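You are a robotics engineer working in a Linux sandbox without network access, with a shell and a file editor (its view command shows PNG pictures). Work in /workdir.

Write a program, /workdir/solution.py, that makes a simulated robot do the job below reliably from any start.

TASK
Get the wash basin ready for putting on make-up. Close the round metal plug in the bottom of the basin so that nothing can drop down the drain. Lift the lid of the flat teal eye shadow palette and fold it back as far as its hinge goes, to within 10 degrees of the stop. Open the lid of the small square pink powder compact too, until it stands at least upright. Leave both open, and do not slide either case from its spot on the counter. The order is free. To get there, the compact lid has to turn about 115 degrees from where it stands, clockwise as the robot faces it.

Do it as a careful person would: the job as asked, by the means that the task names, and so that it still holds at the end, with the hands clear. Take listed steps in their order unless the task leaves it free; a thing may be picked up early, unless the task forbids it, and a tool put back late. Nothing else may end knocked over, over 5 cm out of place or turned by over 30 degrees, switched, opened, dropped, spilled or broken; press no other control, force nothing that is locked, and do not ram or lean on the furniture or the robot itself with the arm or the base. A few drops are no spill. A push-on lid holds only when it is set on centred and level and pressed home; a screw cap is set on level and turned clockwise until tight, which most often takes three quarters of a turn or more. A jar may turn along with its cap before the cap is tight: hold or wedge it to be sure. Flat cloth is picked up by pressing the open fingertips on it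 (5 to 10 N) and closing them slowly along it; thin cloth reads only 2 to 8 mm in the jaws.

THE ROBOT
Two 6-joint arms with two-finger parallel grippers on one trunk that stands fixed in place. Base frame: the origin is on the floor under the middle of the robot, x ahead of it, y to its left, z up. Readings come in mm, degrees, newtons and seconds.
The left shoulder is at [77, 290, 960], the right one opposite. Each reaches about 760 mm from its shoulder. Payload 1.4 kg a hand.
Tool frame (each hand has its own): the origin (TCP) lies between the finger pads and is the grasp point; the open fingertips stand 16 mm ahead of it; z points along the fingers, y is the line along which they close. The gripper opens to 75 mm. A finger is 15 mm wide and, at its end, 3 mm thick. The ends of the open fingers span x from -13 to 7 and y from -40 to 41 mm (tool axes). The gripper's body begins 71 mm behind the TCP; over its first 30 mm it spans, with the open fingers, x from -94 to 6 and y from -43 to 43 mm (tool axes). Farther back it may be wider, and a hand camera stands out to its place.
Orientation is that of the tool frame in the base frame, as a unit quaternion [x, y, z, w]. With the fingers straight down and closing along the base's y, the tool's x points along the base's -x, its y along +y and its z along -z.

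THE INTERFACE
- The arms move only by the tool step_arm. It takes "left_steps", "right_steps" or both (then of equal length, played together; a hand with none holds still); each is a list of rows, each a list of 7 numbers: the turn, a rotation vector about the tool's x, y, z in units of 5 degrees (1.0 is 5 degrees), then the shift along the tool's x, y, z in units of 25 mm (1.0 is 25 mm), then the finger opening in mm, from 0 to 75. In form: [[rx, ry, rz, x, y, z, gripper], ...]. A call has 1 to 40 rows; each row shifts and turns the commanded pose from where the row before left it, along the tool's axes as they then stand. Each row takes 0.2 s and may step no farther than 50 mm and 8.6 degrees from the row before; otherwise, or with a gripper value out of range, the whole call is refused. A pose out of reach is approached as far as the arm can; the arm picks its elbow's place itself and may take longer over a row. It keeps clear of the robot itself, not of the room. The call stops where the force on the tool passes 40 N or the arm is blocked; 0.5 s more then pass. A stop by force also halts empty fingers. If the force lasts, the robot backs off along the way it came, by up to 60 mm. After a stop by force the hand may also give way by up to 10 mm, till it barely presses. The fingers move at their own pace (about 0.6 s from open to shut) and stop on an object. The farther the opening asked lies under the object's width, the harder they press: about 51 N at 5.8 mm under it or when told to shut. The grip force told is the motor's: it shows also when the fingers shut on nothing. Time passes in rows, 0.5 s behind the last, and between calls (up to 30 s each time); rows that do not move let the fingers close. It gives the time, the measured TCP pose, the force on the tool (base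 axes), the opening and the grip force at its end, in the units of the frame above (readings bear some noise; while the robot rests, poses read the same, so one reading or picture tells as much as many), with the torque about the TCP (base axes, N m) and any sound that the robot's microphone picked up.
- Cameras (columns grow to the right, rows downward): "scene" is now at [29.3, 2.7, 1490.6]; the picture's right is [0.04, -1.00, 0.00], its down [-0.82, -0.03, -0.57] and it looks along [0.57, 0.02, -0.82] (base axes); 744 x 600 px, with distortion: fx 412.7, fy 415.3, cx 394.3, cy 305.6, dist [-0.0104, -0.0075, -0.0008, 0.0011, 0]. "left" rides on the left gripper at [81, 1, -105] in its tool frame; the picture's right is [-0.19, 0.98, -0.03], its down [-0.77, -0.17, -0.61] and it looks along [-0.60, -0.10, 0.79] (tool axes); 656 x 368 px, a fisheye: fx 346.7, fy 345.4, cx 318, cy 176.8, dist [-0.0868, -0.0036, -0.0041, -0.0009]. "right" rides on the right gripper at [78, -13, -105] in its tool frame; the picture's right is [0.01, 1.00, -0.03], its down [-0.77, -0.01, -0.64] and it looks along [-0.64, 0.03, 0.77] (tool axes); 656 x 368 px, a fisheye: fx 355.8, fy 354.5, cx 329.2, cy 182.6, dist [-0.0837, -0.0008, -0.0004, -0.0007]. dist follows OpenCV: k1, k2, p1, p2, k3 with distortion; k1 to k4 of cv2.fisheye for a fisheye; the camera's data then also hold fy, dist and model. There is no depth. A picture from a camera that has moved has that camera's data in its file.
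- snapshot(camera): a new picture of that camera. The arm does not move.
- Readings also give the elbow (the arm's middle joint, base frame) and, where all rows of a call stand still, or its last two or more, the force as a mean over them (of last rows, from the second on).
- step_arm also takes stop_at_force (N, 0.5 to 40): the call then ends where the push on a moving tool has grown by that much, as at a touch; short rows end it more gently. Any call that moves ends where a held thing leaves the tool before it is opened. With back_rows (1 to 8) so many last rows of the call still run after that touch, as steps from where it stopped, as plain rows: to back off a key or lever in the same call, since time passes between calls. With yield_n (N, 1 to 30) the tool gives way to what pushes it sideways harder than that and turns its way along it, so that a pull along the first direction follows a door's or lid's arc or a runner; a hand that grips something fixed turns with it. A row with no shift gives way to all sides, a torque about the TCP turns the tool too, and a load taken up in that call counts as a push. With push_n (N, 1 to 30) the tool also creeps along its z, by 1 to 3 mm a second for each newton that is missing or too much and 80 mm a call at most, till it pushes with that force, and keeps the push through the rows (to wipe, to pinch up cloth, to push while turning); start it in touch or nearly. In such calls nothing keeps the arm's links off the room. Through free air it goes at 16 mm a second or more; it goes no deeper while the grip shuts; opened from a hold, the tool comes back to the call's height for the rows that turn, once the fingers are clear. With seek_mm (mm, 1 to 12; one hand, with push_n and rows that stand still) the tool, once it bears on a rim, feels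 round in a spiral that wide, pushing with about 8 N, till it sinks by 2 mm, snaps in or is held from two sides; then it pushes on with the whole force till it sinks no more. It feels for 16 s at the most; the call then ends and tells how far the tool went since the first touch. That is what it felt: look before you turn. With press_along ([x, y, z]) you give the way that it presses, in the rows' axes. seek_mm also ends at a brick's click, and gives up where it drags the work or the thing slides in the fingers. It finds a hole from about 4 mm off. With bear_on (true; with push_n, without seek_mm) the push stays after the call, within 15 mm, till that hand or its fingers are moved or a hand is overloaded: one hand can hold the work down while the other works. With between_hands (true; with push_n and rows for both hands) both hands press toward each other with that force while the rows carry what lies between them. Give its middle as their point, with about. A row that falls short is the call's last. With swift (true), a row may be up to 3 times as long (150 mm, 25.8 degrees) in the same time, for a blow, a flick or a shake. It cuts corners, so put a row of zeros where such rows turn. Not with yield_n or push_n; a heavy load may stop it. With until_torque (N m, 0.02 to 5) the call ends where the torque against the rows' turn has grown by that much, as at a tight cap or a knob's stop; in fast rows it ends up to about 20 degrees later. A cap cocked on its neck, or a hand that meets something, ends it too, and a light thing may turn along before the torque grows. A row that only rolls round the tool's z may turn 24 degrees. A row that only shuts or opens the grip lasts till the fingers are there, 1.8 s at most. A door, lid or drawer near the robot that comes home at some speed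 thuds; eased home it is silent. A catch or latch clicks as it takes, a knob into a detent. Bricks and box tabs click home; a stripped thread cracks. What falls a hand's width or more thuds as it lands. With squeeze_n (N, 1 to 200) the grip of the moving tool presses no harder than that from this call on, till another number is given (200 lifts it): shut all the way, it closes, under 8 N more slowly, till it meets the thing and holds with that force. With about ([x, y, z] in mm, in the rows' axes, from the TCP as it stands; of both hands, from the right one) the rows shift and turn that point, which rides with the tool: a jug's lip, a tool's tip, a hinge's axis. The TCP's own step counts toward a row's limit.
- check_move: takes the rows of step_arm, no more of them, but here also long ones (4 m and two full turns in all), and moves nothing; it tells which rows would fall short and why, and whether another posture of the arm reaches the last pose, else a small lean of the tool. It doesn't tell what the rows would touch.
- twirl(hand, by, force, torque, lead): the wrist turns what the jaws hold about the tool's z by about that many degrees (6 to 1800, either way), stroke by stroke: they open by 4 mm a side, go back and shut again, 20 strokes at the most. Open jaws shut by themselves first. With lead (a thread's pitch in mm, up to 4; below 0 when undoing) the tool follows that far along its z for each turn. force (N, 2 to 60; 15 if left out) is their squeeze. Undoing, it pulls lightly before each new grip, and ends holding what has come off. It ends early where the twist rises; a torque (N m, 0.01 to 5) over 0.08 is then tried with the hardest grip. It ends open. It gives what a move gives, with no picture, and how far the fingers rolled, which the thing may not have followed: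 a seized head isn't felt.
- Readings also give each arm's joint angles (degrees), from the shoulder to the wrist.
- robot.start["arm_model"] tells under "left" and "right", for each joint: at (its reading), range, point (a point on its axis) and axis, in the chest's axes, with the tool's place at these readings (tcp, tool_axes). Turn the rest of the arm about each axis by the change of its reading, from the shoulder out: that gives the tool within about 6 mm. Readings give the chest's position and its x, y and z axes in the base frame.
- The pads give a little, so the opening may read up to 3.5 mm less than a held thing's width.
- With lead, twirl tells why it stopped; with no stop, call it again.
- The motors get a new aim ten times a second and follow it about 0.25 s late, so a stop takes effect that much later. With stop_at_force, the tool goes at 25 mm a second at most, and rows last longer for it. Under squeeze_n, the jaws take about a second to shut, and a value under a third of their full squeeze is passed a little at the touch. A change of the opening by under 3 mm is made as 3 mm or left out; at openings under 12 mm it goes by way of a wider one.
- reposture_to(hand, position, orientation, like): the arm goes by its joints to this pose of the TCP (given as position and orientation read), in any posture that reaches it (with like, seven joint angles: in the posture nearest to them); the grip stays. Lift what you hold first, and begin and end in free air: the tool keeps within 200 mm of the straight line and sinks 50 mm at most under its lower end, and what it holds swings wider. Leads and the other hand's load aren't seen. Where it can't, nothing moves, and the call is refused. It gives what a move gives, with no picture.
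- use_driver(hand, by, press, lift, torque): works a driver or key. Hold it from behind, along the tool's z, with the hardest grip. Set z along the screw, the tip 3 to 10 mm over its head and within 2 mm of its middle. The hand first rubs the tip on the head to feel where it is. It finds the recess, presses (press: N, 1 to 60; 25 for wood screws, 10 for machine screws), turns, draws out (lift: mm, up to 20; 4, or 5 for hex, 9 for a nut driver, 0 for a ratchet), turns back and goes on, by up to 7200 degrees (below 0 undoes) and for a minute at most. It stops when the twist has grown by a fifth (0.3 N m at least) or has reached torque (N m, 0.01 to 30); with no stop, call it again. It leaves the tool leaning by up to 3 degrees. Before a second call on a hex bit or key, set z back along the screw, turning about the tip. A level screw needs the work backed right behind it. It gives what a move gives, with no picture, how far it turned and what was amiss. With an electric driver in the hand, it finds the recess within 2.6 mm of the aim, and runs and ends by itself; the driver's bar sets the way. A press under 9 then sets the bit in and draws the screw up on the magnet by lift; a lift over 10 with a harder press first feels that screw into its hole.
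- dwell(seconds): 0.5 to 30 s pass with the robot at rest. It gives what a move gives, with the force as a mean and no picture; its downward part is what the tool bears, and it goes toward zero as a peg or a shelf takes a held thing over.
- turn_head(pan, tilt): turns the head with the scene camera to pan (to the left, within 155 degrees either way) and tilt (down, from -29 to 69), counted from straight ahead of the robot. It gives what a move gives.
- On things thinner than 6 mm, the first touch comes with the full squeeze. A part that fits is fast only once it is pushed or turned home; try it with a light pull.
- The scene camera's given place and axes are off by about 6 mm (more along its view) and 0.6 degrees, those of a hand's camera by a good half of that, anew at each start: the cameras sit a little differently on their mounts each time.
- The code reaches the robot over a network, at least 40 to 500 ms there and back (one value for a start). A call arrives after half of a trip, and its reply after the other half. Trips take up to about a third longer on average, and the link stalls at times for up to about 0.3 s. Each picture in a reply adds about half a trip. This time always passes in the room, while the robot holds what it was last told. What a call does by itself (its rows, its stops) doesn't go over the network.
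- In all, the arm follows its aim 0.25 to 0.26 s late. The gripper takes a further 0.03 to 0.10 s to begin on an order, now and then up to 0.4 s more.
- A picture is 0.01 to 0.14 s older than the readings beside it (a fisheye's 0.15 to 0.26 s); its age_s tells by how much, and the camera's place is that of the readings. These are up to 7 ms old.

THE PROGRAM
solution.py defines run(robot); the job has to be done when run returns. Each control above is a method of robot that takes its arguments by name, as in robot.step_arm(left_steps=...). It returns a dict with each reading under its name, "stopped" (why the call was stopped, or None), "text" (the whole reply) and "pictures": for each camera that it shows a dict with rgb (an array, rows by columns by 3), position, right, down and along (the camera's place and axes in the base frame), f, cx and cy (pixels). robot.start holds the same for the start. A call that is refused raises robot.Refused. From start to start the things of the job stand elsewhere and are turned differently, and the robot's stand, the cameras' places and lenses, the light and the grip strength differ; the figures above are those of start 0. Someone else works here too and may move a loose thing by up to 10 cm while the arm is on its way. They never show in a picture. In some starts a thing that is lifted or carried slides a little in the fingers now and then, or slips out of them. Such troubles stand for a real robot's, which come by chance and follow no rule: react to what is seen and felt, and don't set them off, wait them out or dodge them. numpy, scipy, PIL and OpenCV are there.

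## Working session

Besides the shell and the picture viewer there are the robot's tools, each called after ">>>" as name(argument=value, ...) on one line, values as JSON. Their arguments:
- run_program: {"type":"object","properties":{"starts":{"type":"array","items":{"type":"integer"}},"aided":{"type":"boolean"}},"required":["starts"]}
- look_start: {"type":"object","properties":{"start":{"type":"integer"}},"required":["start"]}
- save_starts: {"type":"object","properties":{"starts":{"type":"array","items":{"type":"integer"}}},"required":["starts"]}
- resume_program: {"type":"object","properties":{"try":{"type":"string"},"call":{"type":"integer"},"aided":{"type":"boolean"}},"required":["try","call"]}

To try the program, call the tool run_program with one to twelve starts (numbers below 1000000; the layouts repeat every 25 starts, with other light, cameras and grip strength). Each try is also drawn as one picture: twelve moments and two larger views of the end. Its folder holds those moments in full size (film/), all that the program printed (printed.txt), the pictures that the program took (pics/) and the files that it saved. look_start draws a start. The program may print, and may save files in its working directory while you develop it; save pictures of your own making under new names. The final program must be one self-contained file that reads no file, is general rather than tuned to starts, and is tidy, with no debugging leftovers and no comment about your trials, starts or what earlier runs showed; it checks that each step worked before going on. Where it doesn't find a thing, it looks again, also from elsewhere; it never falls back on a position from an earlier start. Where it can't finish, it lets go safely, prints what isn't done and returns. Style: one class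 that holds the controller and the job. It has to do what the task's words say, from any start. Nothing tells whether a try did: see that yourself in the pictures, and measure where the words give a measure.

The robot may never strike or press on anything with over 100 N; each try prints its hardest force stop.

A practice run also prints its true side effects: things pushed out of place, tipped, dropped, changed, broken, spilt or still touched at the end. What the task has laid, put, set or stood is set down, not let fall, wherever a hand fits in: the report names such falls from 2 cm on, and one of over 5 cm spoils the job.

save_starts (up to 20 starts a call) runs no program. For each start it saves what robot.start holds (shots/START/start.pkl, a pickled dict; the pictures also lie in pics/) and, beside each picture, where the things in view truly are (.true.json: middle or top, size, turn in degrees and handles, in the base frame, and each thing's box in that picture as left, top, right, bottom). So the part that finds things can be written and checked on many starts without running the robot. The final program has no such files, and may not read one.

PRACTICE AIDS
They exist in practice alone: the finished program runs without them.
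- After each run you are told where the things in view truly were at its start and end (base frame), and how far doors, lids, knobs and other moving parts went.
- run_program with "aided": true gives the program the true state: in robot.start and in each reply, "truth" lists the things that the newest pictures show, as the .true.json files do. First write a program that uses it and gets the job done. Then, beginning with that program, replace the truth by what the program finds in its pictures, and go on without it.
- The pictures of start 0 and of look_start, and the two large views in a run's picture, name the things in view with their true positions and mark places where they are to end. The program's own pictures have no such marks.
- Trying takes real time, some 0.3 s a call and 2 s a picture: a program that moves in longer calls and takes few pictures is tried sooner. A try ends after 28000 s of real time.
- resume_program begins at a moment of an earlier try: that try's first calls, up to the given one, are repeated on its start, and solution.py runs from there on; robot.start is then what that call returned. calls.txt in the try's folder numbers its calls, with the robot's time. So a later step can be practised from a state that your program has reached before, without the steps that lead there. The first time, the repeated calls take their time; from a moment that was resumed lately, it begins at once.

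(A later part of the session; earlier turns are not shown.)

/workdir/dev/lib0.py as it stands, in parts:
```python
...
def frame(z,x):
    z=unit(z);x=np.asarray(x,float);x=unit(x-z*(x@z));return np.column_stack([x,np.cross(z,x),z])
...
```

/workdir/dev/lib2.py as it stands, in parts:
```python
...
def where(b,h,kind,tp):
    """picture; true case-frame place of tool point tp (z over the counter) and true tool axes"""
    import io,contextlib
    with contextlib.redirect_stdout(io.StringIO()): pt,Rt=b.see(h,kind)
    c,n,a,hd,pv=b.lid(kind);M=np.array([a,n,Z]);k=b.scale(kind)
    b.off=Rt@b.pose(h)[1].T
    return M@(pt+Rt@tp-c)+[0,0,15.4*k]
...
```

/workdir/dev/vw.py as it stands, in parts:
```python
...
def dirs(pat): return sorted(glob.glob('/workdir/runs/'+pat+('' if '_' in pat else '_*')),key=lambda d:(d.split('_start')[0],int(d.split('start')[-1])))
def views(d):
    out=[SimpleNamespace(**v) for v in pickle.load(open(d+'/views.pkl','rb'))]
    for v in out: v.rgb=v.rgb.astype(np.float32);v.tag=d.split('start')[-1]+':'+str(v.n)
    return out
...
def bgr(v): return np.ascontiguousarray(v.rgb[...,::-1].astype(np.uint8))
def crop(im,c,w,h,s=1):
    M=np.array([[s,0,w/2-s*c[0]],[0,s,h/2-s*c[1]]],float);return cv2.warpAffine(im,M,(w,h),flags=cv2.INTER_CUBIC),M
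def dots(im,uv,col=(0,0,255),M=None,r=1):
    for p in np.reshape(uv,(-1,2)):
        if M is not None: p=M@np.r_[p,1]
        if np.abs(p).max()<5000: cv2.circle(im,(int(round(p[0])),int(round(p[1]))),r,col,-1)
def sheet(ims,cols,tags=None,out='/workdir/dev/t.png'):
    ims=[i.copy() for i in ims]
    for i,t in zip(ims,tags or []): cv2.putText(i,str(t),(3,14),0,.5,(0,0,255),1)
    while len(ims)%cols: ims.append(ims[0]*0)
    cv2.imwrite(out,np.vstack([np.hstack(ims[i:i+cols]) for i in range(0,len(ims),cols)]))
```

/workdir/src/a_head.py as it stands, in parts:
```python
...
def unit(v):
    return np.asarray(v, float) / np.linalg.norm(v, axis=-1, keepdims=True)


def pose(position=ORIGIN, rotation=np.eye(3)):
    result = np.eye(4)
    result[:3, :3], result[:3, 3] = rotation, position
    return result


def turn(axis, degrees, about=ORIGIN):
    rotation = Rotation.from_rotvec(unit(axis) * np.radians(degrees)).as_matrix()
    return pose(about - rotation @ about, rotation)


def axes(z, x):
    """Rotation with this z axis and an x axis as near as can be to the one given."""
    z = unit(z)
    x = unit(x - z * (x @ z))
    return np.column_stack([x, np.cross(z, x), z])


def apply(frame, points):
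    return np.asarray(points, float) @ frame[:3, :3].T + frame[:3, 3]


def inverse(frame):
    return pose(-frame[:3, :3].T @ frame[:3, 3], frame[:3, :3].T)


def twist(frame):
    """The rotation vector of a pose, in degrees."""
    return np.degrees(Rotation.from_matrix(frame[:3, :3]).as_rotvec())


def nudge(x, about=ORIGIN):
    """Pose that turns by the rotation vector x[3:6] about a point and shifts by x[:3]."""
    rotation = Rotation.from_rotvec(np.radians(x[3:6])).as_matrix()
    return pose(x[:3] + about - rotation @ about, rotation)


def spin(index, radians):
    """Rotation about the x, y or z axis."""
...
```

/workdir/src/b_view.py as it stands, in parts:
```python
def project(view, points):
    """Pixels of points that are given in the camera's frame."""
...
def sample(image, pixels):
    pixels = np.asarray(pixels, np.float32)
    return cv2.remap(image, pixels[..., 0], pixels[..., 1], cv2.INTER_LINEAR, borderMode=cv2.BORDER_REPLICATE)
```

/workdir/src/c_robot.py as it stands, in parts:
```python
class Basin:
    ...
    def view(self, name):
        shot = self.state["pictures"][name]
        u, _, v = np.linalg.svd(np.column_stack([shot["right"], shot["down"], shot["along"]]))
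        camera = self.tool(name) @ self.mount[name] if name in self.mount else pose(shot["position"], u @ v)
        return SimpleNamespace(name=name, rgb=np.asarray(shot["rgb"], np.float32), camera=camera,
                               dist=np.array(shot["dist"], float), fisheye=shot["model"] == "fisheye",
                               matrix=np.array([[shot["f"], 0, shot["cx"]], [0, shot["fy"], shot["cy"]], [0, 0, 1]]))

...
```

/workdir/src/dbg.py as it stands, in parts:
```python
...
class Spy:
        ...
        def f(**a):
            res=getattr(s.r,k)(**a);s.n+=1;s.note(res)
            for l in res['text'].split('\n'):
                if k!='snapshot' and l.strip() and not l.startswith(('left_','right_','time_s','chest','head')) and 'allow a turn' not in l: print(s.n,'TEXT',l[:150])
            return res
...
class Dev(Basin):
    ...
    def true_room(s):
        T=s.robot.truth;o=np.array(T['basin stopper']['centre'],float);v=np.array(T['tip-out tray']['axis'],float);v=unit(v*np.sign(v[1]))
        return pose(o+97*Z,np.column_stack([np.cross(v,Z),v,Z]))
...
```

View /workdir/dev/t.png

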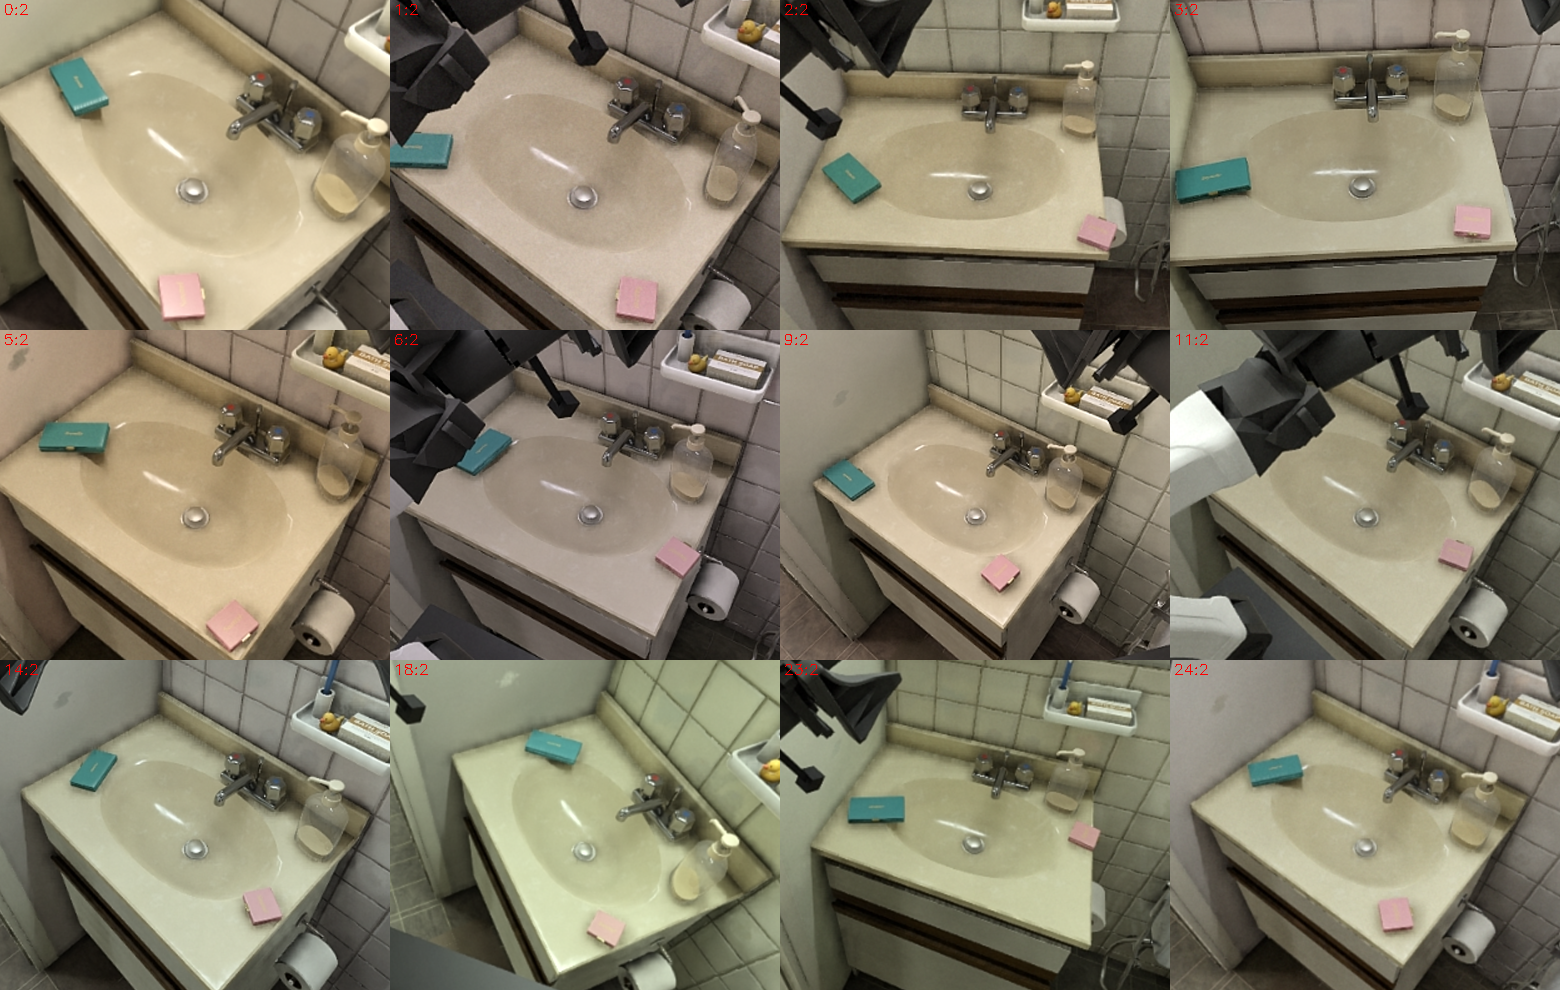

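View /workdir/dev/t2.png

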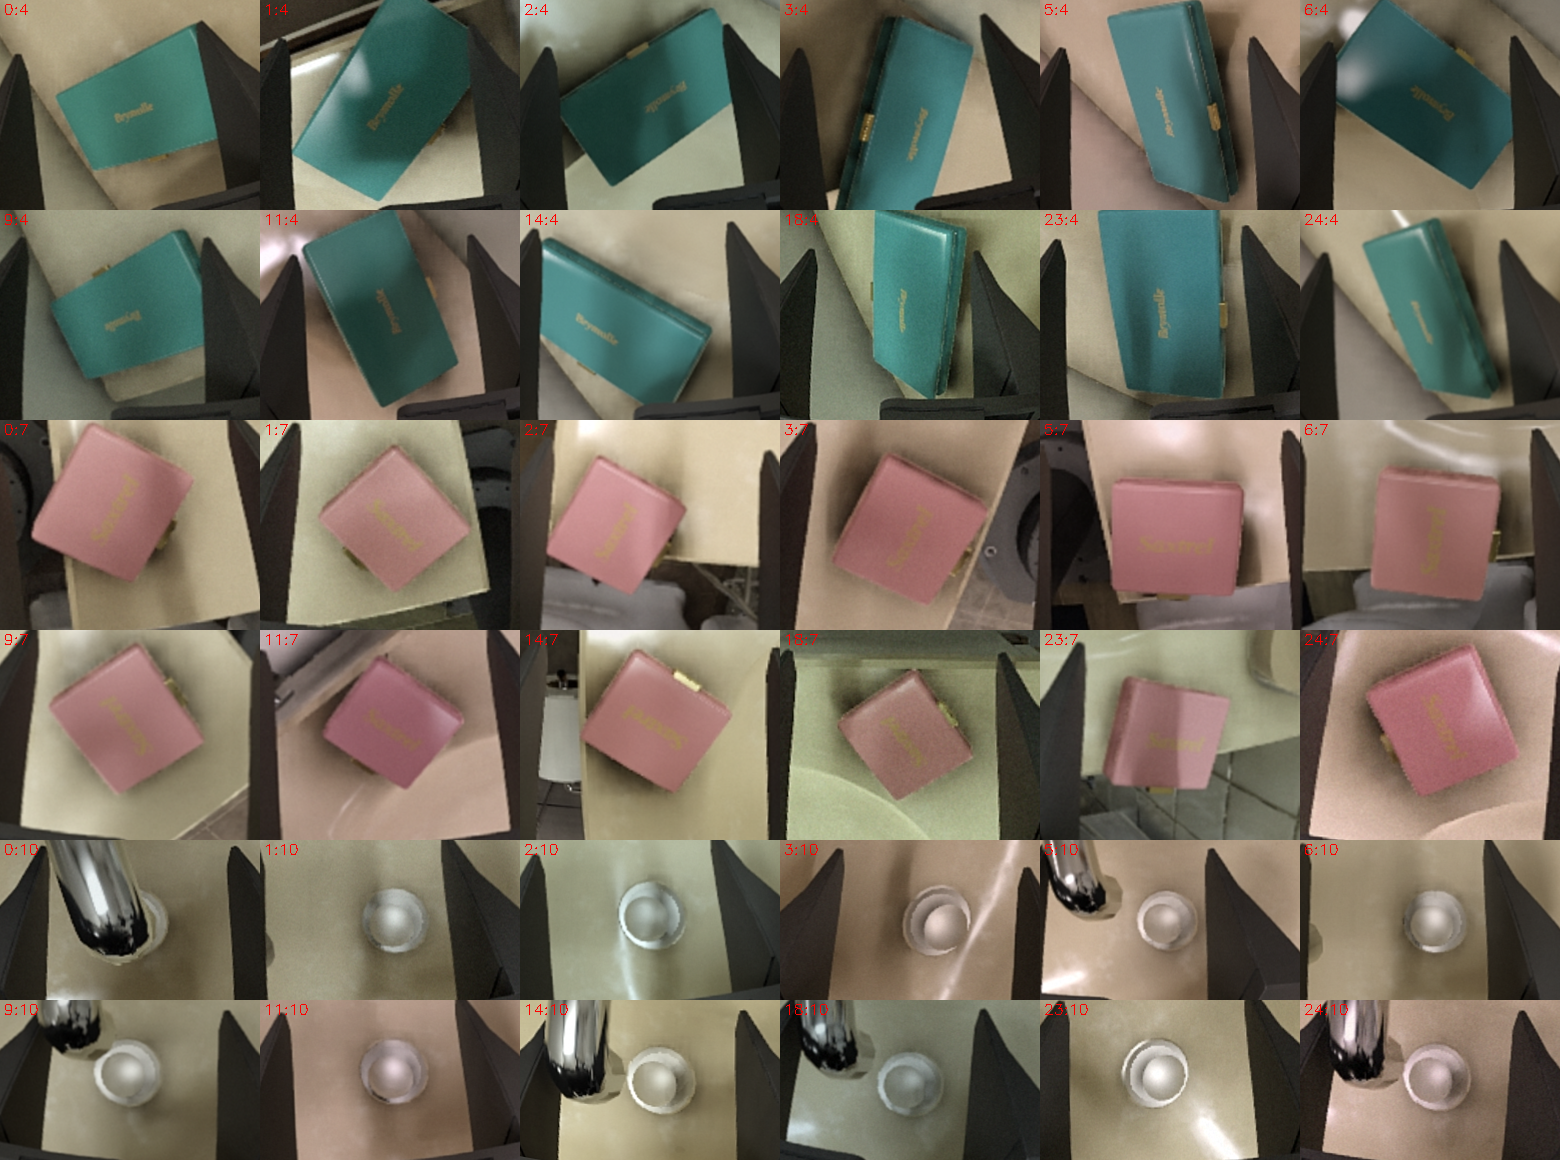

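```bash
cd /workdir && cat >> src/b_view.py <<'E'

CASE_SIZE = {"palette": (130, 70), "compact": (60, 55)}
BASE_TOP, HINGE_HEIGHT, LID_TOP = 11, 11.7, 19


def tint(view, kind):
    """How teal or how pink each pixel is, whatever its brightness."""
    r, g, b = np.moveaxis(np.log(cv2.GaussianBlur(view.rgb, (0, 0), 0.7) + 12), -1, 0)
    return r + b - 2 * g if kind == "compact" else (g + b) / 2 - r


def rounded_box(width, depth, bottom, top, radius=2.5):
    angles = np.radians([0, 30, 60, 90])
    ball = np.array([[np.cos(e) * np.cos(a), np.cos(e) * np.sin(a), np.sin(e)] for e in angles[:3] for a in angles] + [Z])
    corner = np.array([width, depth, top - bottom]) / 2 + radius * (ball - 1)
    return np.vstack([corner * signs for signs in product((-1, 1), repeat=3)]) + Z * (top + bottom) / 2


def hinge(case):
    return np.array([0, -CASE_SIZE[case.kind][1] / 2, HINGE_HEIGHT]) * case.scale


def lid_swing(case, angle):
    """The lid's motion from shut, in the case's frame."""
    return turn(X, angle, hinge(case))


def case_pixels(view, case, points):
    """Pixels of points of the unscaled, shut case; those above the base ride on the lid."""
    scaled = points * case.scale
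    placed = np.where(points[..., 2:] > BASE_TOP + 0.1, apply(lid_swing(case, case.lid), scaled), scaled)
    return project(view, apply(inverse(view.camera) @ case.frame, placed))


def outline(view, case, count=120):
    """Points of the case on its outline in a view, with their pixels and outward normals."""
    spans = [(0, BASE_TOP), (HINGE_HEIGHT, LID_TOP)] if case.lid else [(0, LID_TOP)]
    parts = []
    for span in spans:
        box = rounded_box(*CASE_SIZE[case.kind], *span)
        placed = apply(lid_swing(case, case.lid * (span[0] > 0)), box * case.scale)
        seen = apply(inverse(view.camera) @ case.frame, placed)
        seen = seen @ axes(seen.mean(0), X)
        flat = (1000 * seen[:, :2] / seen[:, 2:]).astype(np.float32)
        ring = cv2.convexHull(flat, returnPoints=False)[:, 0]
        ring = np.r_[ring, ring[0]]
        length = np.r_[0, np.cumsum(np.linalg.norm(np.diff(flat[ring], axis=0), axis=1))]
        stations = np.linspace(0, length[-1], count, endpoint=False)
        k = np.searchsorted(length, stations, "right") - 1
        edge = box[ring[k + 1]] - box[ring[k]]
        points = box[ring[k]] + edge * ((stations - length[k]) / np.diff(length)[k])[:, None]
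        pixels = case_pixels(view, case, points)
        normals = unit(case_pixels(view, case, points + 1e-3 * edge) - pixels) @ [[0, -1], [1, 0]]
        parts.append((points, pixels, normals * np.sign(((pixels - pixels.mean(0)) * normals).sum())))
    if len(parts) == 2:
        shapes = [part[1].astype(np.float32) for part in parts[::-1]]
        free = [np.array([cv2.pointPolygonTest(shape, tuple(p), True) < -2 for p in part[1].tolist()])
                for part, shape in zip(parts, shapes)]
        parts = [[item[keep] for item in part] for part, keep in zip(parts, free)]
    return [np.vstack(items) for items in zip(*parts)]


def case_mask(view, kind, centre, radius):
    """The case-coloured patch near a pixel, and the tint that parts it from its ground."""
    shade = tint(view, kind)
    smooth = cv2.GaussianBlur(shade, (0, 0), 2.5 if view.fisheye else 1.2)
    rows, columns = np.indices(shade.shape)
    near = np.hypot(columns - centre[0], rows - centre[1]) < radius
    if near.sum() < 500:
        return None, 0
    ground, peak = np.percentile(smooth, 50), smooth[near].max()
    if peak - ground < 0.3:
        return None, 0
    _, labels = cv2.connectedComponents((smooth > ground + min(0.55 * (peak - ground), 0.4)).astype(np.uint8))
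    mask = labels == 1 + np.argmax(np.bincount(labels[near])[1:])
    return mask, ground + min(0.6 * (np.median(shade[mask]) - ground), 0.36)


def find_edges(view, shade, level, pixels, normals, reach):
    """How far along each normal the case's colour ends, and which of these edges can be trusted."""
    steps = np.arange(-reach - 4, reach + 4.1, 0.5)
    probes = pixels[:, None] + normals[:, None] * steps[:, None]
    profile = sample(shade, probes)
    best = np.argmax(np.cumsum(np.clip((profile - level) / 0.1, -0.5, 1), 1), 1)
    valid = (best >= 8) & (best < len(steps) - 9)
    window = np.clip(best, 8, len(steps) - 9)[:, None] + np.arange(-7, 9)
    tints = np.take_along_axis(profile, window, 1)
    colours = np.take_along_axis(sample(view.rgb, probes), window[..., None], 1)
    inner, outer = tints[:, :3].mean(1), tints[:, -3:].mean(1)
    share = np.clip((tints[:, 3:-3] - outer[:, None]) / np.maximum(inner - outer, 0.01)[:, None], 0, 1)
    offsets = steps[window[:, 3]] - 0.25 + 0.5 * share.sum(1)
    found = pixels + normals * offsets[:, None]
    valid &= (inner - outer > 0.15) & (found > 4).all(1) & (found < np.array(shade.shape[::-1]) - 5).all(1)
    dark = colours[:, -3:].max((1, 2)) < 0.55 * colours[:, :3].max((1, 2))
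    return offsets, valid & ~(dark & (reach > 5))


def fit_case(view, case, doubt=(12, 4), lid_doubt=0, reaches=(30, 16, 8, 5, 3)):
    """The case moved until its outline matches the view; support is the share that then does."""
    centre = apply(case.frame, Z * BASE_TOP)
    pixels = outline(view, case)[1]
    mask, level = case_mask(view, case.kind, pixels.mean(0), np.ptp(pixels, axis=0).max() / 2 + reaches[0])
    shade = tint(view, case.kind)
    spread = np.r_[np.repeat(doubt, 6 // len(doubt)), lid_doubt]

    def moved(x):
        return changed(case, frame=nudge(x * spread, centre) @ case.frame, lid=case.lid + x[6] * lid_doubt, support=0)

    x, misses = np.zeros(7), np.array([np.inf])
    for reach in reaches if mask is not None else ():
        points, pixels, normals = outline(view, moved(x))
        offsets, valid = find_edges(view, shade, level, pixels, normals, reach)
        points, normals, found = points[valid], normals[valid], (pixels + normals * offsets[:, None])[valid]

        def gaps(x):
            return ((case_pixels(view, moved(x), points) - found) * normals).sum(1)

        def cost(x):
            scaled = gaps(x) / max(0.7, reach / 8)
            return np.r_[np.sign(scaled) * np.sqrt(np.log1p(scaled ** 2)), x]

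        x = least_squares(cost, x, max_nfev=25, xtol=1e-4, ftol=1e-4).x
        misses = np.r_[np.abs(gaps(x)), np.full((~valid).sum(), np.inf)]
    return changed(moved(x), support=np.mean(misses < 1.5))


def changed(thing, **news):
    return SimpleNamespace(**{**vars(thing), **news})

E
cat >> dev/vw.py <<'E'
def true_case(v,kind):
    t=v.truth[kind[0]+'lid'];c=np.array(t['centre'],float);a=unit(np.array(t['axis'])*[1,1,0])
    s=v.truth.get('powder compact' if kind=='compact' else 'eye shadow palette',{}).get('size')
    k=s[0]/CASE_SIZE[kind][0] if s else 1
    return SimpleNamespace(kind=kind,scale=k,lid=0,frame=pose(c-15.4*k*Z,axes(Z,a)))
def show_fit(v,c,w=390,h=300,s=1.5):
    P=outline(v,c)[1];im,M=crop(bgr(v),(P.min(0)+P.max(0))/2,w,h,s);dots(im,P[::2],M=M,r=1);return im
E
cat > dev/q.py <<'E'
exec(open('dev/vw.py').read())
import time
ims=[];tags=[];tops=[]
for k,n in enumerate(('palette','compact')):
  for d in dirs('044'):
    v=views(d)[1+k];c=true_case(v,n);t0=time.time();f=fit_case(v,c);e=inverse(c.frame)@f.frame
    print(v.tag,round(c.scale,3),round(f.support,2),e[:3,3],twist(e),round(time.time()-t0,2))
    W,D=CASE_SIZE[n];xs,ys=np.meshgrid(np.arange(-32,32,.5),np.arange(-45,45,.5));
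    tops.append(sample(v.rgb,case_pixels(v,f,np.stack([-xs,ys,xs*0+18],-1)))[...,::-1].astype(np.uint8));tags.append(v.tag)
sheet(tops,12,tags)
E
python dev/q.py
```

```text
0:4 0.992 0.74 [ 4.8  7.  -6.5] [ 2.5  1.8 -1.5] 0.03
1:4 1.038 0.81 [-0.  -3.2  2.7] [-1.1  1.8 -1.9] 0.03
2:4 0.954 0.76 [10.1  1.7  4.6] [ 2.5 -5.5  3.8] 0.03
3:4 1.008 0.78 [-16.3  -0.5   8.7] [ 0.   2.  -2.2] 0.03
5:4 1.023 0.89 [ 2.6 -1.3  1.4] [ 1.4 -0.2  0.1] 0.03
6:4 0.992 0.82 [-2.9  2.5  3. ] [-0.7  0.5  0. ] 0.03
9:4 1.0 0.81 [-5.  -0.1  1.8] [ 1.1 -0.5 -1.1] 0.03
11:4 0.962 0.84 [-2.6  0.4 -6.5] [-3.1 -0.9 -1. ] 0.05
14:4 0.931 0.51 [-1.4 12.5 23.9] [ 2.3 -6.1 -1.1] 0.04
18:4 1.054 0.98 [-4.9 14.  -9.9] [-3.1  2.  -2. ] 0.03
23:4 1.077 0.92 [-1.5 -5.7 -4.6] [ 1.8  0.7 -0.3] 0.03
24:4 0.977 1.0 [-1.7  4.   2.4] [-2.3 -1.5  3.5] 0.03
0:7 1.067 0.9 [ -5.2 -14.9   4.9] [-10.9  -3.   -4.8] 0.03
1:7 1.017 1.0 [ -4.6   1.1 -14.3] [-1.5 -0.3 -1. ] 0.03
2:7 1.017 0.98 [ 14.4 -16.3  -4.1] [-9.5 -3.6 -2.3] 0.03
3:7 1.05 1.0 [3.6 0.3 6.2] [-2.7  1.5  0.2] 0.03
5:7 1.033 0.98 [-3.2  3.7 12.5] [-4.6  0.5 -1.2] 0.03
6:7 1.083 1.0 [6.3 2.1 1.4] [ 0.4  5.7 -2.6] 0.03
9:7 1.05 0.99 [-5.7  1.8 -2. ] [ 0.2  1.  -3.2] 0.03
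11:7 0.933 1.0 [ 0.4 -2.7 -7.1] [-4.2 -2.7 -1.1] 0.03
14:7 0.983 0.92 [ 0.4  2.5 -8.9] [-0.9  1.9  3.6] 0.03
18:7 0.967 0.91 [ 1.8 -5.9 -7.2] [ 2.3  2.3 -2.7] 0.03
23:7 1.017 0.99 [-3.4  3.  -3.3] [-0.9 -4.7 -1.4] 0.03
24:7 1.067 0.99 [ 1.8 -8.2 -3.2] [ 1.6 -4.7  4.7] 0.03
```

View /workdir/dev/t.png

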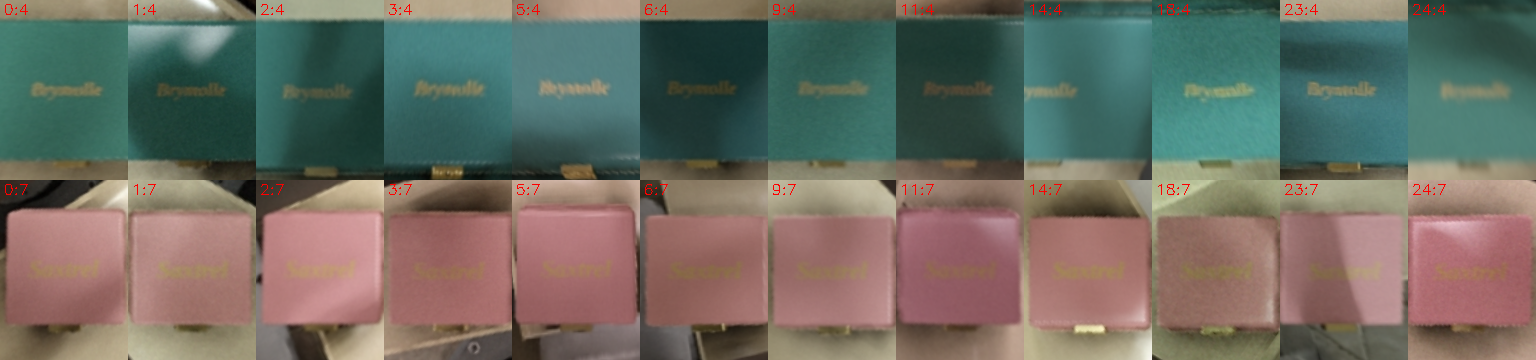

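```bash
cd /workdir && sed -i 's/^PARKED = .*/PARKED = np.array([12, -32, 97, 10, 70, 0.0])/' src/a_head.py && cat >> src/b_view.py <<'E'

def pixels_of(view, points):
    return project(view, apply(inverse(view.camera), points))


def plan_view(view, image, centre, half, step):
    """An image redrawn as seen from above on the level of a point, and the place of each pixel."""
    span = np.arange(-half, half + step / 2, step)
    places = np.stack(np.meshgrid(span, span, [0.0]), -1)[:, :, 0] + centre
    return sample(image, pixels_of(view, places)), places


def spot_case(view, kind, level):
    """Finds a shut case in the head's view on a counter of about this height, or None."""
    width, depth = CASE_SIZE[kind]
    shade, places = plan_view(view, tint(view, kind), [560, 150, level + BASE_TOP], 650, 3)
    pixels = pixels_of(view, places)
    shown = (pixels > 0).all(-1) & (pixels < view.rgb.shape[1::-1]).all(-1) & (np.abs(places[..., 0] - 560) < 320)
    core = cv2.erode(cv2.GaussianBlur(shade, (0, 0), 2.5), np.ones((7, 7)))
    around = cv2.resize(cv2.medianBlur(cv2.resize(shade, None, fx=0.1, fy=0.1, interpolation=cv2.INTER_AREA), 5), shade.shape[::-1])
    lift = np.where(shown, core - around, 0)
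    if lift.max() < 0.2:
        return None
    centre = places.reshape(-1, 3)[lift.argmax()] - BASE_TOP * Z
    fits = [fit_case(view, SimpleNamespace(kind=kind, scale=1.0, lid=0, frame=pose(centre, spin(2, yaw))),
                     (40, 40, 40, 0.01, 0.01, 25), reaches=(12, 5, 3, 2)) for yaw in np.radians(range(0, 180, 30))]
    best = max(fits, key=lambda fit: fit.support - 0.2 * fit.miss)
    return rescaled(view, best, (view.camera[2, 3] - level) / (view.camera[2, 3] - best.frame[2, 3])) if best.support > 0.8 else None


def rescaled(view, case, scale):
    """The case of another size that looks the same in this view."""
    eye = view.camera[:3, 3]
    return changed(case, scale=scale, frame=pose(eye + (case.frame[:3, 3] - eye) * scale / case.scale, case.frame[:3, :3]))


def tab_evidence(view, case):
    """How much the middle of the front, left, back and right edge stands out as gold."""
    r, g, b = np.moveaxis(np.log(cv2.GaussianBlur(view.rgb, (0, 0), 0.6) + 12), -1, 0)
    gold, scores = (r + g) / 2 - b, []
    for quarter in range(4):
        edge = CASE_SIZE[case.kind][1 - quarter % 2] / 2
        grid = np.stack(np.meshgrid(np.arange(-20, 20.1), edge + np.arange(-1, 7.1, 0.5), [16.0]), -1)[:, :, 0]
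        patch = cv2.blur(sample(gold, case_pixels(view, case, grid @ spin(2, quarter * np.pi / 2).T)), (1, 3))
        middle = np.minimum(patch[:, 14:20].mean(1), patch[:, 21:27].mean(1))
        scores.append(max(0, (middle - np.maximum(patch[:, 2:10].mean(1), patch[:, 31:39].mean(1))).max()))
    return np.array(scores) * ([1, 1, 1, 1] if case.kind == "compact" else [1, 0, 1, 0])


def spot_plug(view, guess, reach):
    """The middle of the grey disc in the bowl near a guessed place, and how clearly it shows."""
    logs, places = plan_view(view, np.log(view.rgb + 12), guess, reach + 44, 1.5)
    grey = logs[..., 2] - logs[..., :2].mean(-1)
    radius = 1.5 * np.hypot(*np.mgrid[-29:30, -29:30])
    sector = np.floor(np.arctan2(*np.mgrid[-29:30, -29:30]) / np.pi * 4) % 8

    def mean(where):
        return cv2.filter2D(grey, -1, np.float32(where / where.sum()))

    steps = np.sort([mean((radius > 10) & (radius < 24) & (sector == k)) - mean((radius > 28) & (radius < 42) & (sector == k))
                     for k in range(8)], axis=0)
    score = np.where(np.linalg.norm(places - guess, axis=-1) < reach, steps[:5].mean(0), 0)
    return places.reshape(-1, 3)[score.argmax()], score.max()


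def edge_heading(view, centre):
    """The direction, up to quarter turns, of the level edges round a point, in radians."""
    light, places = plan_view(view, np.log(view.rgb.mean(-1) + 12), centre, 380, 2.5)
    light = cv2.GaussianBlur(light, (0, 0), 1.2)
    slope = cv2.Scharr(light, -1, 1, 0) + 1j * cv2.Scharr(light, -1, 0, 1)
    keep = (places[..., 0] > 290) & (np.linalg.norm(places - centre, axis=-1) < 380) & (np.abs(slope) > 0.5)
    slope, flat = slope[keep], (places[keep] - centre) @ [1, 1j, 0]
    headings, scores = np.radians(np.arange(0, 180, 0.5)), []
    for heading in headings:
        along = np.abs(np.sin(np.angle(slope) - heading)) < 0.12
        lines = np.bincount(((flat[along] * np.exp(-1j * heading)).real / 5 + 80).astype(int))
        scores.append((lines ** 2.0).sum())
    return headings[np.argmax(np.sqrt(scores[:180]) + np.sqrt(scores[180:]))]

E
python - <<'E'
import re
f='/workdir/src/b_view.py';s=open(f).read()
s=s.replace("return changed(moved(x), support=np.mean(misses < 1.5))","return changed(moved(x), support=np.mean(misses < 1.5), miss=np.minimum(misses, 2).mean())").replace(", lid=case.lid + x[6] * lid_doubt, support=0)",", lid=case.lid + x[6] * lid_doubt)")
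open(f,'w').write(s)
E
cat > dev/q.py <<'E'
exec(open('dev/vw.py').read())
import time
for d in dirs('044'):
    V=views(d);v=V[0];t0=time.time();o=v.tag+' '
    for k,n in enumerate(('palette','compact')):
        c=true_case(V[-1],n);f=spot_case(v,n,800)
        if f is None: o+='none | ';continue
        e=inverse(c.frame)@f.frame;q=int(round(twist(e)[2]/90))
        o+=f'{e[:3,3].round()} {twist(e)[2]:.0f} k{f.scale/c.scale:.2f} {(100*np.roll(tab_evidence(v,f),q)).round()} {(100*tab_evidence(V[1+k],fit_case(V[1+k],c))).round()}| '
    s=np.array(v.truth['basin stopper']['centre']);p,sc=spot_plug(v,np.r_[s[:2]+[-80,30],703],220);p2,sc2=spot_plug(V[3],s,35)
    ax=v.truth['tip-out tray']['axis']
    print((o+f'{(p-s).round()} {sc:.2f} {(p2-s)[:2].round()} {sc2:.2f} yaw {(np.degrees(edge_heading(v,p+97*Z)-np.arctan2(ax[1],ax[0]))+45)%90-45:.1f} t{time.time()-t0:.1f}').replace('. ',' ').replace('.]',']').replace('  ',' '))
E
python dev/q.py
```

```text
0:2 [-5 3 1] 0 k0.94 [13 0 0 0] [19 0 1 0]| none | [-22  6  3] 0.07 [16 10] 0.10 yaw 0.2 t0.7
1:2 none | none | [-34 -16  1] 0.07 [-6 2] 0.13 yaw 0.4 t0.6
2:2 [-7 -7 -9] 0 k0.93 [9 0 0 0] [41 0 3 0]| [ 7 4 -8] -180 k0.99 [3 0 1 1] [21 0 0 0]| [-32 244 -8] 0.08 [ 4 -2] 0.08 yaw -0.2 t0.9
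3:2 none | [9 5 7] -0 k0.97 [15 0 0 0] [18 0 0 0]| [-22 10  8] 0.06 [20 8] 0.08 yaw -0.1 t0.9
5:2 none | none | [-14  2  2] 0.07 [6 6] 0.08 yaw -0.0 t0.7
6:2 [14 -9 -2] 8 k0.95 [7 0 0 0] [32 0 0 0]| none | [ -0 -15  0] 0.06 [-6 2] 0.14 yaw -0.1 t0.7
9:2 [-2 0 1] 180 k0.95 [4 0 0 0] [23 0 1 0]| none | [-11  2  2] 0.06 [ 8 -1] 0.11 yaw 0.2 t0.7
11:2 none | [ 0 4 -4] -179 k0.96 [3 0 0 1] [16 0 1 0]| [-8 -6 -3] 0.07 [-4 -7] 0.12 yaw 0.6 t0.6
14:2 [ 6 6 -9] -180 k0.97 [2 0 0 0] [1 0 0 0]| none | [-12  0 -9] 0.07 [-2 -2] 0.11 yaw -0.1 t0.7
18:2 [ 1 -5 -9] 179 k0.95 [1 0 0 0] [16 0 1 0]| none | [-18 -2 -7] 0.08 [2 8] 0.08 yaw 0.0 t0.7
23:2 [ 3 -16 -7] 1 k0.95 [27 0 0 0] [38 0 0 0]| [-13 -7 -5] 1 k0.99 [3 0 0 0] [33 0 0 0]| [-4 10 -6] 0.07 [-4 18] 0.11 yaw 0.1 t1.0
24:2 [-0 6 -5] -180 k0.95 [1 0 0 0] [3 0 1 0]| none | [-10  2 -3] 0.08 [ 2 -1] 0.09 yaw -0.1 t0.7
```

```bash
cd /workdir && python - <<'E'
f='/workdir/src/b_view.py';s=open(f).read()
s=s.replace("""    share = np.clip((tints[:, 3:-3] - outer[:, None]) / np.maximum(inner - outer, 0.01)[:, None], 0, 1)
""","""    paint, ground = colours[:, 1:5].mean(1), unit(colours[:, -3:].mean(1) + 0.1)
    own = paint - ground * (paint * ground).sum(1)[:, None]
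    share = np.clip((colours[:, 3:-3] * own[:, None]).sum(-1) / ((own ** 2).sum(1)[:, None] + 0.1), 0, 1)
""").replace("np.arange(-7, 9)","np.arange(-6, 10)").replace("np.clip(best, 8, len(steps) - 9)","np.clip(best, 8, len(steps) - 10)")
s=s.replace("    best = max(fits,","    print(kind,centre,lift.max(),[round(f.support,2) for f in fits])\n    best = max(fits,")
open(f,'w').write(s)
E
python dev/q.py | sed 's/np.float64//g' | head -24
```

```text
palette [702.  97. 800.] 0.57749546 [(0.43), (0.96), (0.95), (0.18), (0.31), (0.09)]
compact [330. -62. 800.] 0.21699278 [(0.0), (0.0), (0.0), (0.0), (0.0), (0.0)]
0:2 [-4 2 1] 0 k0.95 [14 0 0 0] [22 0 1 0]| none | [-22  6  3] 0.07 [16 10] 0.10 yaw 0.2 t0.7
palette [345. 565. 800.] 0.47656482 [(0.27), (0.38), (0.02), (0.45), (0.52), (0.5)]
compact [312. 130. 800.] 0.22642449 [(0.0), (0.0), (0.0), (0.0), (0.0), (0.0)]
1:2 none | none | [-34 -16  1] 0.07 [-6 2] 0.13 yaw 0.4 t0.7
palette [570. 403. 800.] 0.5458559 [(0.16), (0.42), (0.98), (0.98), (0.33), (0.32)]
compact [516. -71. 800.] 0.2886255 [(0.76), (0.96), (1.0), (1.0), (0.6), (0.75)]
2:2 [-6 -8 -9] 0 k0.94 [7 0 0 0] [41 0 3 0]| [ 6 4 -8] -180 k1.00 [3 0 1 1] [21 0 0 0]| [-32 244 -8] 0.08 [ 4 -2] 0.08 yaw -0.2 t0.9
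palette [642. 211. 800.] 0.68337834 [(0.32), (0.18), (0.5), (0.43), (0.49), (0.7)]
compact [ 483. -194.  800.] 0.25505814 [(0.62), (0.28), (0.93), (0.93), (0.41), (0.66)]
3:2 none | [9 5 7] -0 k0.98 [15 0 0 0] [18 1 0 0]| [-22 10  8] 0.06 [20 8] 0.08 yaw -0.1 t0.9
palette [762. 151. 800.] 0.54409075 [(0.32), (0.44), (0.52), (0.48), (0.34), (0.33)]
compact [318. -89. 800.] 0.22599038 [(0.0), (0.0), (0.0), (0.0), (0.0), (0.0)]
5:2 none | none | [-14  2  2] 0.07 [6 6] 0.08 yaw -0.0 t0.7
palette [564. 589. 800.] 0.53450143 [(0.78), (0.8), (0.33), (0.34), (0.61), (0.78)]
compact [438. 109. 800.] 0.20891272 [(0.0), (0.0), (0.0), (0.0), (0.0), (0.0)]
6:2 none | none | [ -0 -15  0] 0.06 [-6 2] 0.14 yaw -0.1 t0.6
palette [705. 184. 800.] 0.5376155 [(1.0), (1.0), (1.0), (1.0), (0.33), (0.33)]
compact [ 369. -101.  800.] 0.26731464 [(0.0), (0.0), (0.0), (0.0), (0.0), (0.0)]
9:2 [-3 1 1] -180 k0.94 [2 0 0 0] [23 0 1 0]| none | [-11  2  2] 0.06 [ 8 -1] 0.11 yaw 0.2 t0.7
compact [465. 178. 800.] 0.26912448 [(0.66), (0.66), (0.76), (1.0), (1.0), (1.0)]
11:2 none | [ 0 4 -4] -179 k0.97 [3 0 0 1] [16 0 0 0]| [-8 -6 -3] 0.07 [-4 -7] 0.12 yaw 0.6 t0.6
palette [720. 256. 800.] 0.5421319 [(1.0), (0.99), (0.32), (0.32), (1.0), (1.0)]
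```

```bash
cd /workdir && python - <<'E'
f='/workdir/src/b_view.py';s=open(f).read()
s=s.replace("    print(kind,centre,lift.max(),[round(f.support,2) for f in fits])\n","")
s=s.replace('return r + b - 2 * g if kind == "compact" else (g + b) / 2 - r','return 1.5 * r + 0.7 * b - 2.2 * g if kind == "compact" else 0.85 * g + 0.15 * b - r')
s=s.replace("peak - ground < 0.3","peak - ground < 0.2")
s=s.replace("""    centre = places.reshape(-1, 3)[lift.argmax()] - BASE_TOP * Z
""","""    near = np.linalg.norm(places - places.reshape(-1, 3)[lift.argmax()], axis=-1) < width
    centre = places[near & (lift > lift.max() / 2)].mean(0) - BASE_TOP * Z
""").replace("[560, 150, level + BASE_TOP], 650, 3","[560, 200, level + BASE_TOP], 630, 3")
s=s.replace("""    grey = logs[..., 2] - logs[..., :2].mean(-1)
""","""    r, g, b = np.moveaxis(logs - np.median(logs, (0, 1)), -1, 0)
    grey = np.clip(b - (r + g) / 2 - 2 * np.maximum(0, np.abs(r - g) - 0.15), -0.05, 0.3)
""")
open(f,'w').write(s)
E
python dev/q.py
```

```text
0:2 [-4 2 1] 0 k0.95 [14 0 0 0] [22 0 1 0]| [ 3 -4 2] 180 k0.99 [2 0 0 0] [19 3 0 0]| [-22  6  3] 0.07 [16 10] 0.10 yaw 0.2 t1.0
1:2 none | [-16  0  1] 1 k0.97 [3 0 1 0] [27 1 1 0]| [-34 -16  1] 0.07 [-7 2] 0.11 yaw 0.4 t0.9
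2:2 [-6 -8 -9] 0 k0.94 [7 0 0 0] [41 0 3 0]| [ 7 4 -8] -180 k1.00 [3 0 1 1] [21 0 0 0]| [-17 -9 -8] 0.05 [ 4 -2] 0.08 yaw -0.2 t1.0
3:2 [ 5 -1 6] 0 k0.96 [43 0 0 0] [68 0 0 0]| [9 5 7] -0 k0.98 [15 0 0 0] [18 1 0 0]| [-22 10  8] 0.06 [20 8] 0.08 yaw -0.1 t1.0
5:2 [ 0 -5 -0] -0 k0.96 [26 0 0 0] [56 0 0 0]| [ 1 -1 2] 0 k1.00 [2 0 0 1] [12 0 0 0]| [-14  2  2] 0.07 [6 6] 0.08 yaw -0.0 t1.0
6:2 none | [ 4 12 1] -180 k0.99 [6 0 2 0] [23 0 0 0]| [ -0 -15  0] 0.06 [-6 4] 0.12 yaw -0.1 t0.9
9:2 [-3 1 1] -180 k0.95 [3 0 0 0] [23 0 1 0]| [ 1 -1 2] 1 k0.99 [2 0 0 2] [19 0 2 1]| [-11  2  2] 0.06 [8 0] 0.10 yaw 0.2 t1.0
11:2 none | [ 0 4 -4] -180 k0.97 [3 0 0 1] [16 0 0 0]| [-8 -6 -3] 0.07 [-4 -7] 0.11 yaw 0.6 t0.6
14:2 [ 8 7 -9] 0 k0.97 [2 0 0 0] [0 0 0 0]| [-1 -4 -9] -1 k1.01 [5 0 0 0] [11 8 1 0]| [-12  0 -9] 0.07 [-2 -1] 0.10 yaw -0.1 t1.0
18:2 [ 1 -4 -9] 179 k0.96 [2 0 0 0] [16 0 1 0]| [-6 7 -7] 0 k1.00 [3 0 0 0] [14 0 0 0]| [-18 -2 -7] 0.08 [2 8] 0.08 yaw 0.0 t1.0
23:2 [ 3 -18 -7] 1 k0.97 [27 0 0 0] [38 0 0 0]| [-11 -8 -5] 0 k1.01 [5 0 0 0] [33 0 0 0]| [-4 10 -6] 0.07 [-4 18] 0.11 yaw 0.1 t1.0
24:2 [-0 7 -5] -180 k0.97 [1 0 0 0] [3 0 1 0]| [-1 0 -3] -180 k0.99 [5 0 0 2] [12 0 0 1]| [-10  2 -3] 0.08 [ 2 -1] 0.09 yaw -0.1 t1.0
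```

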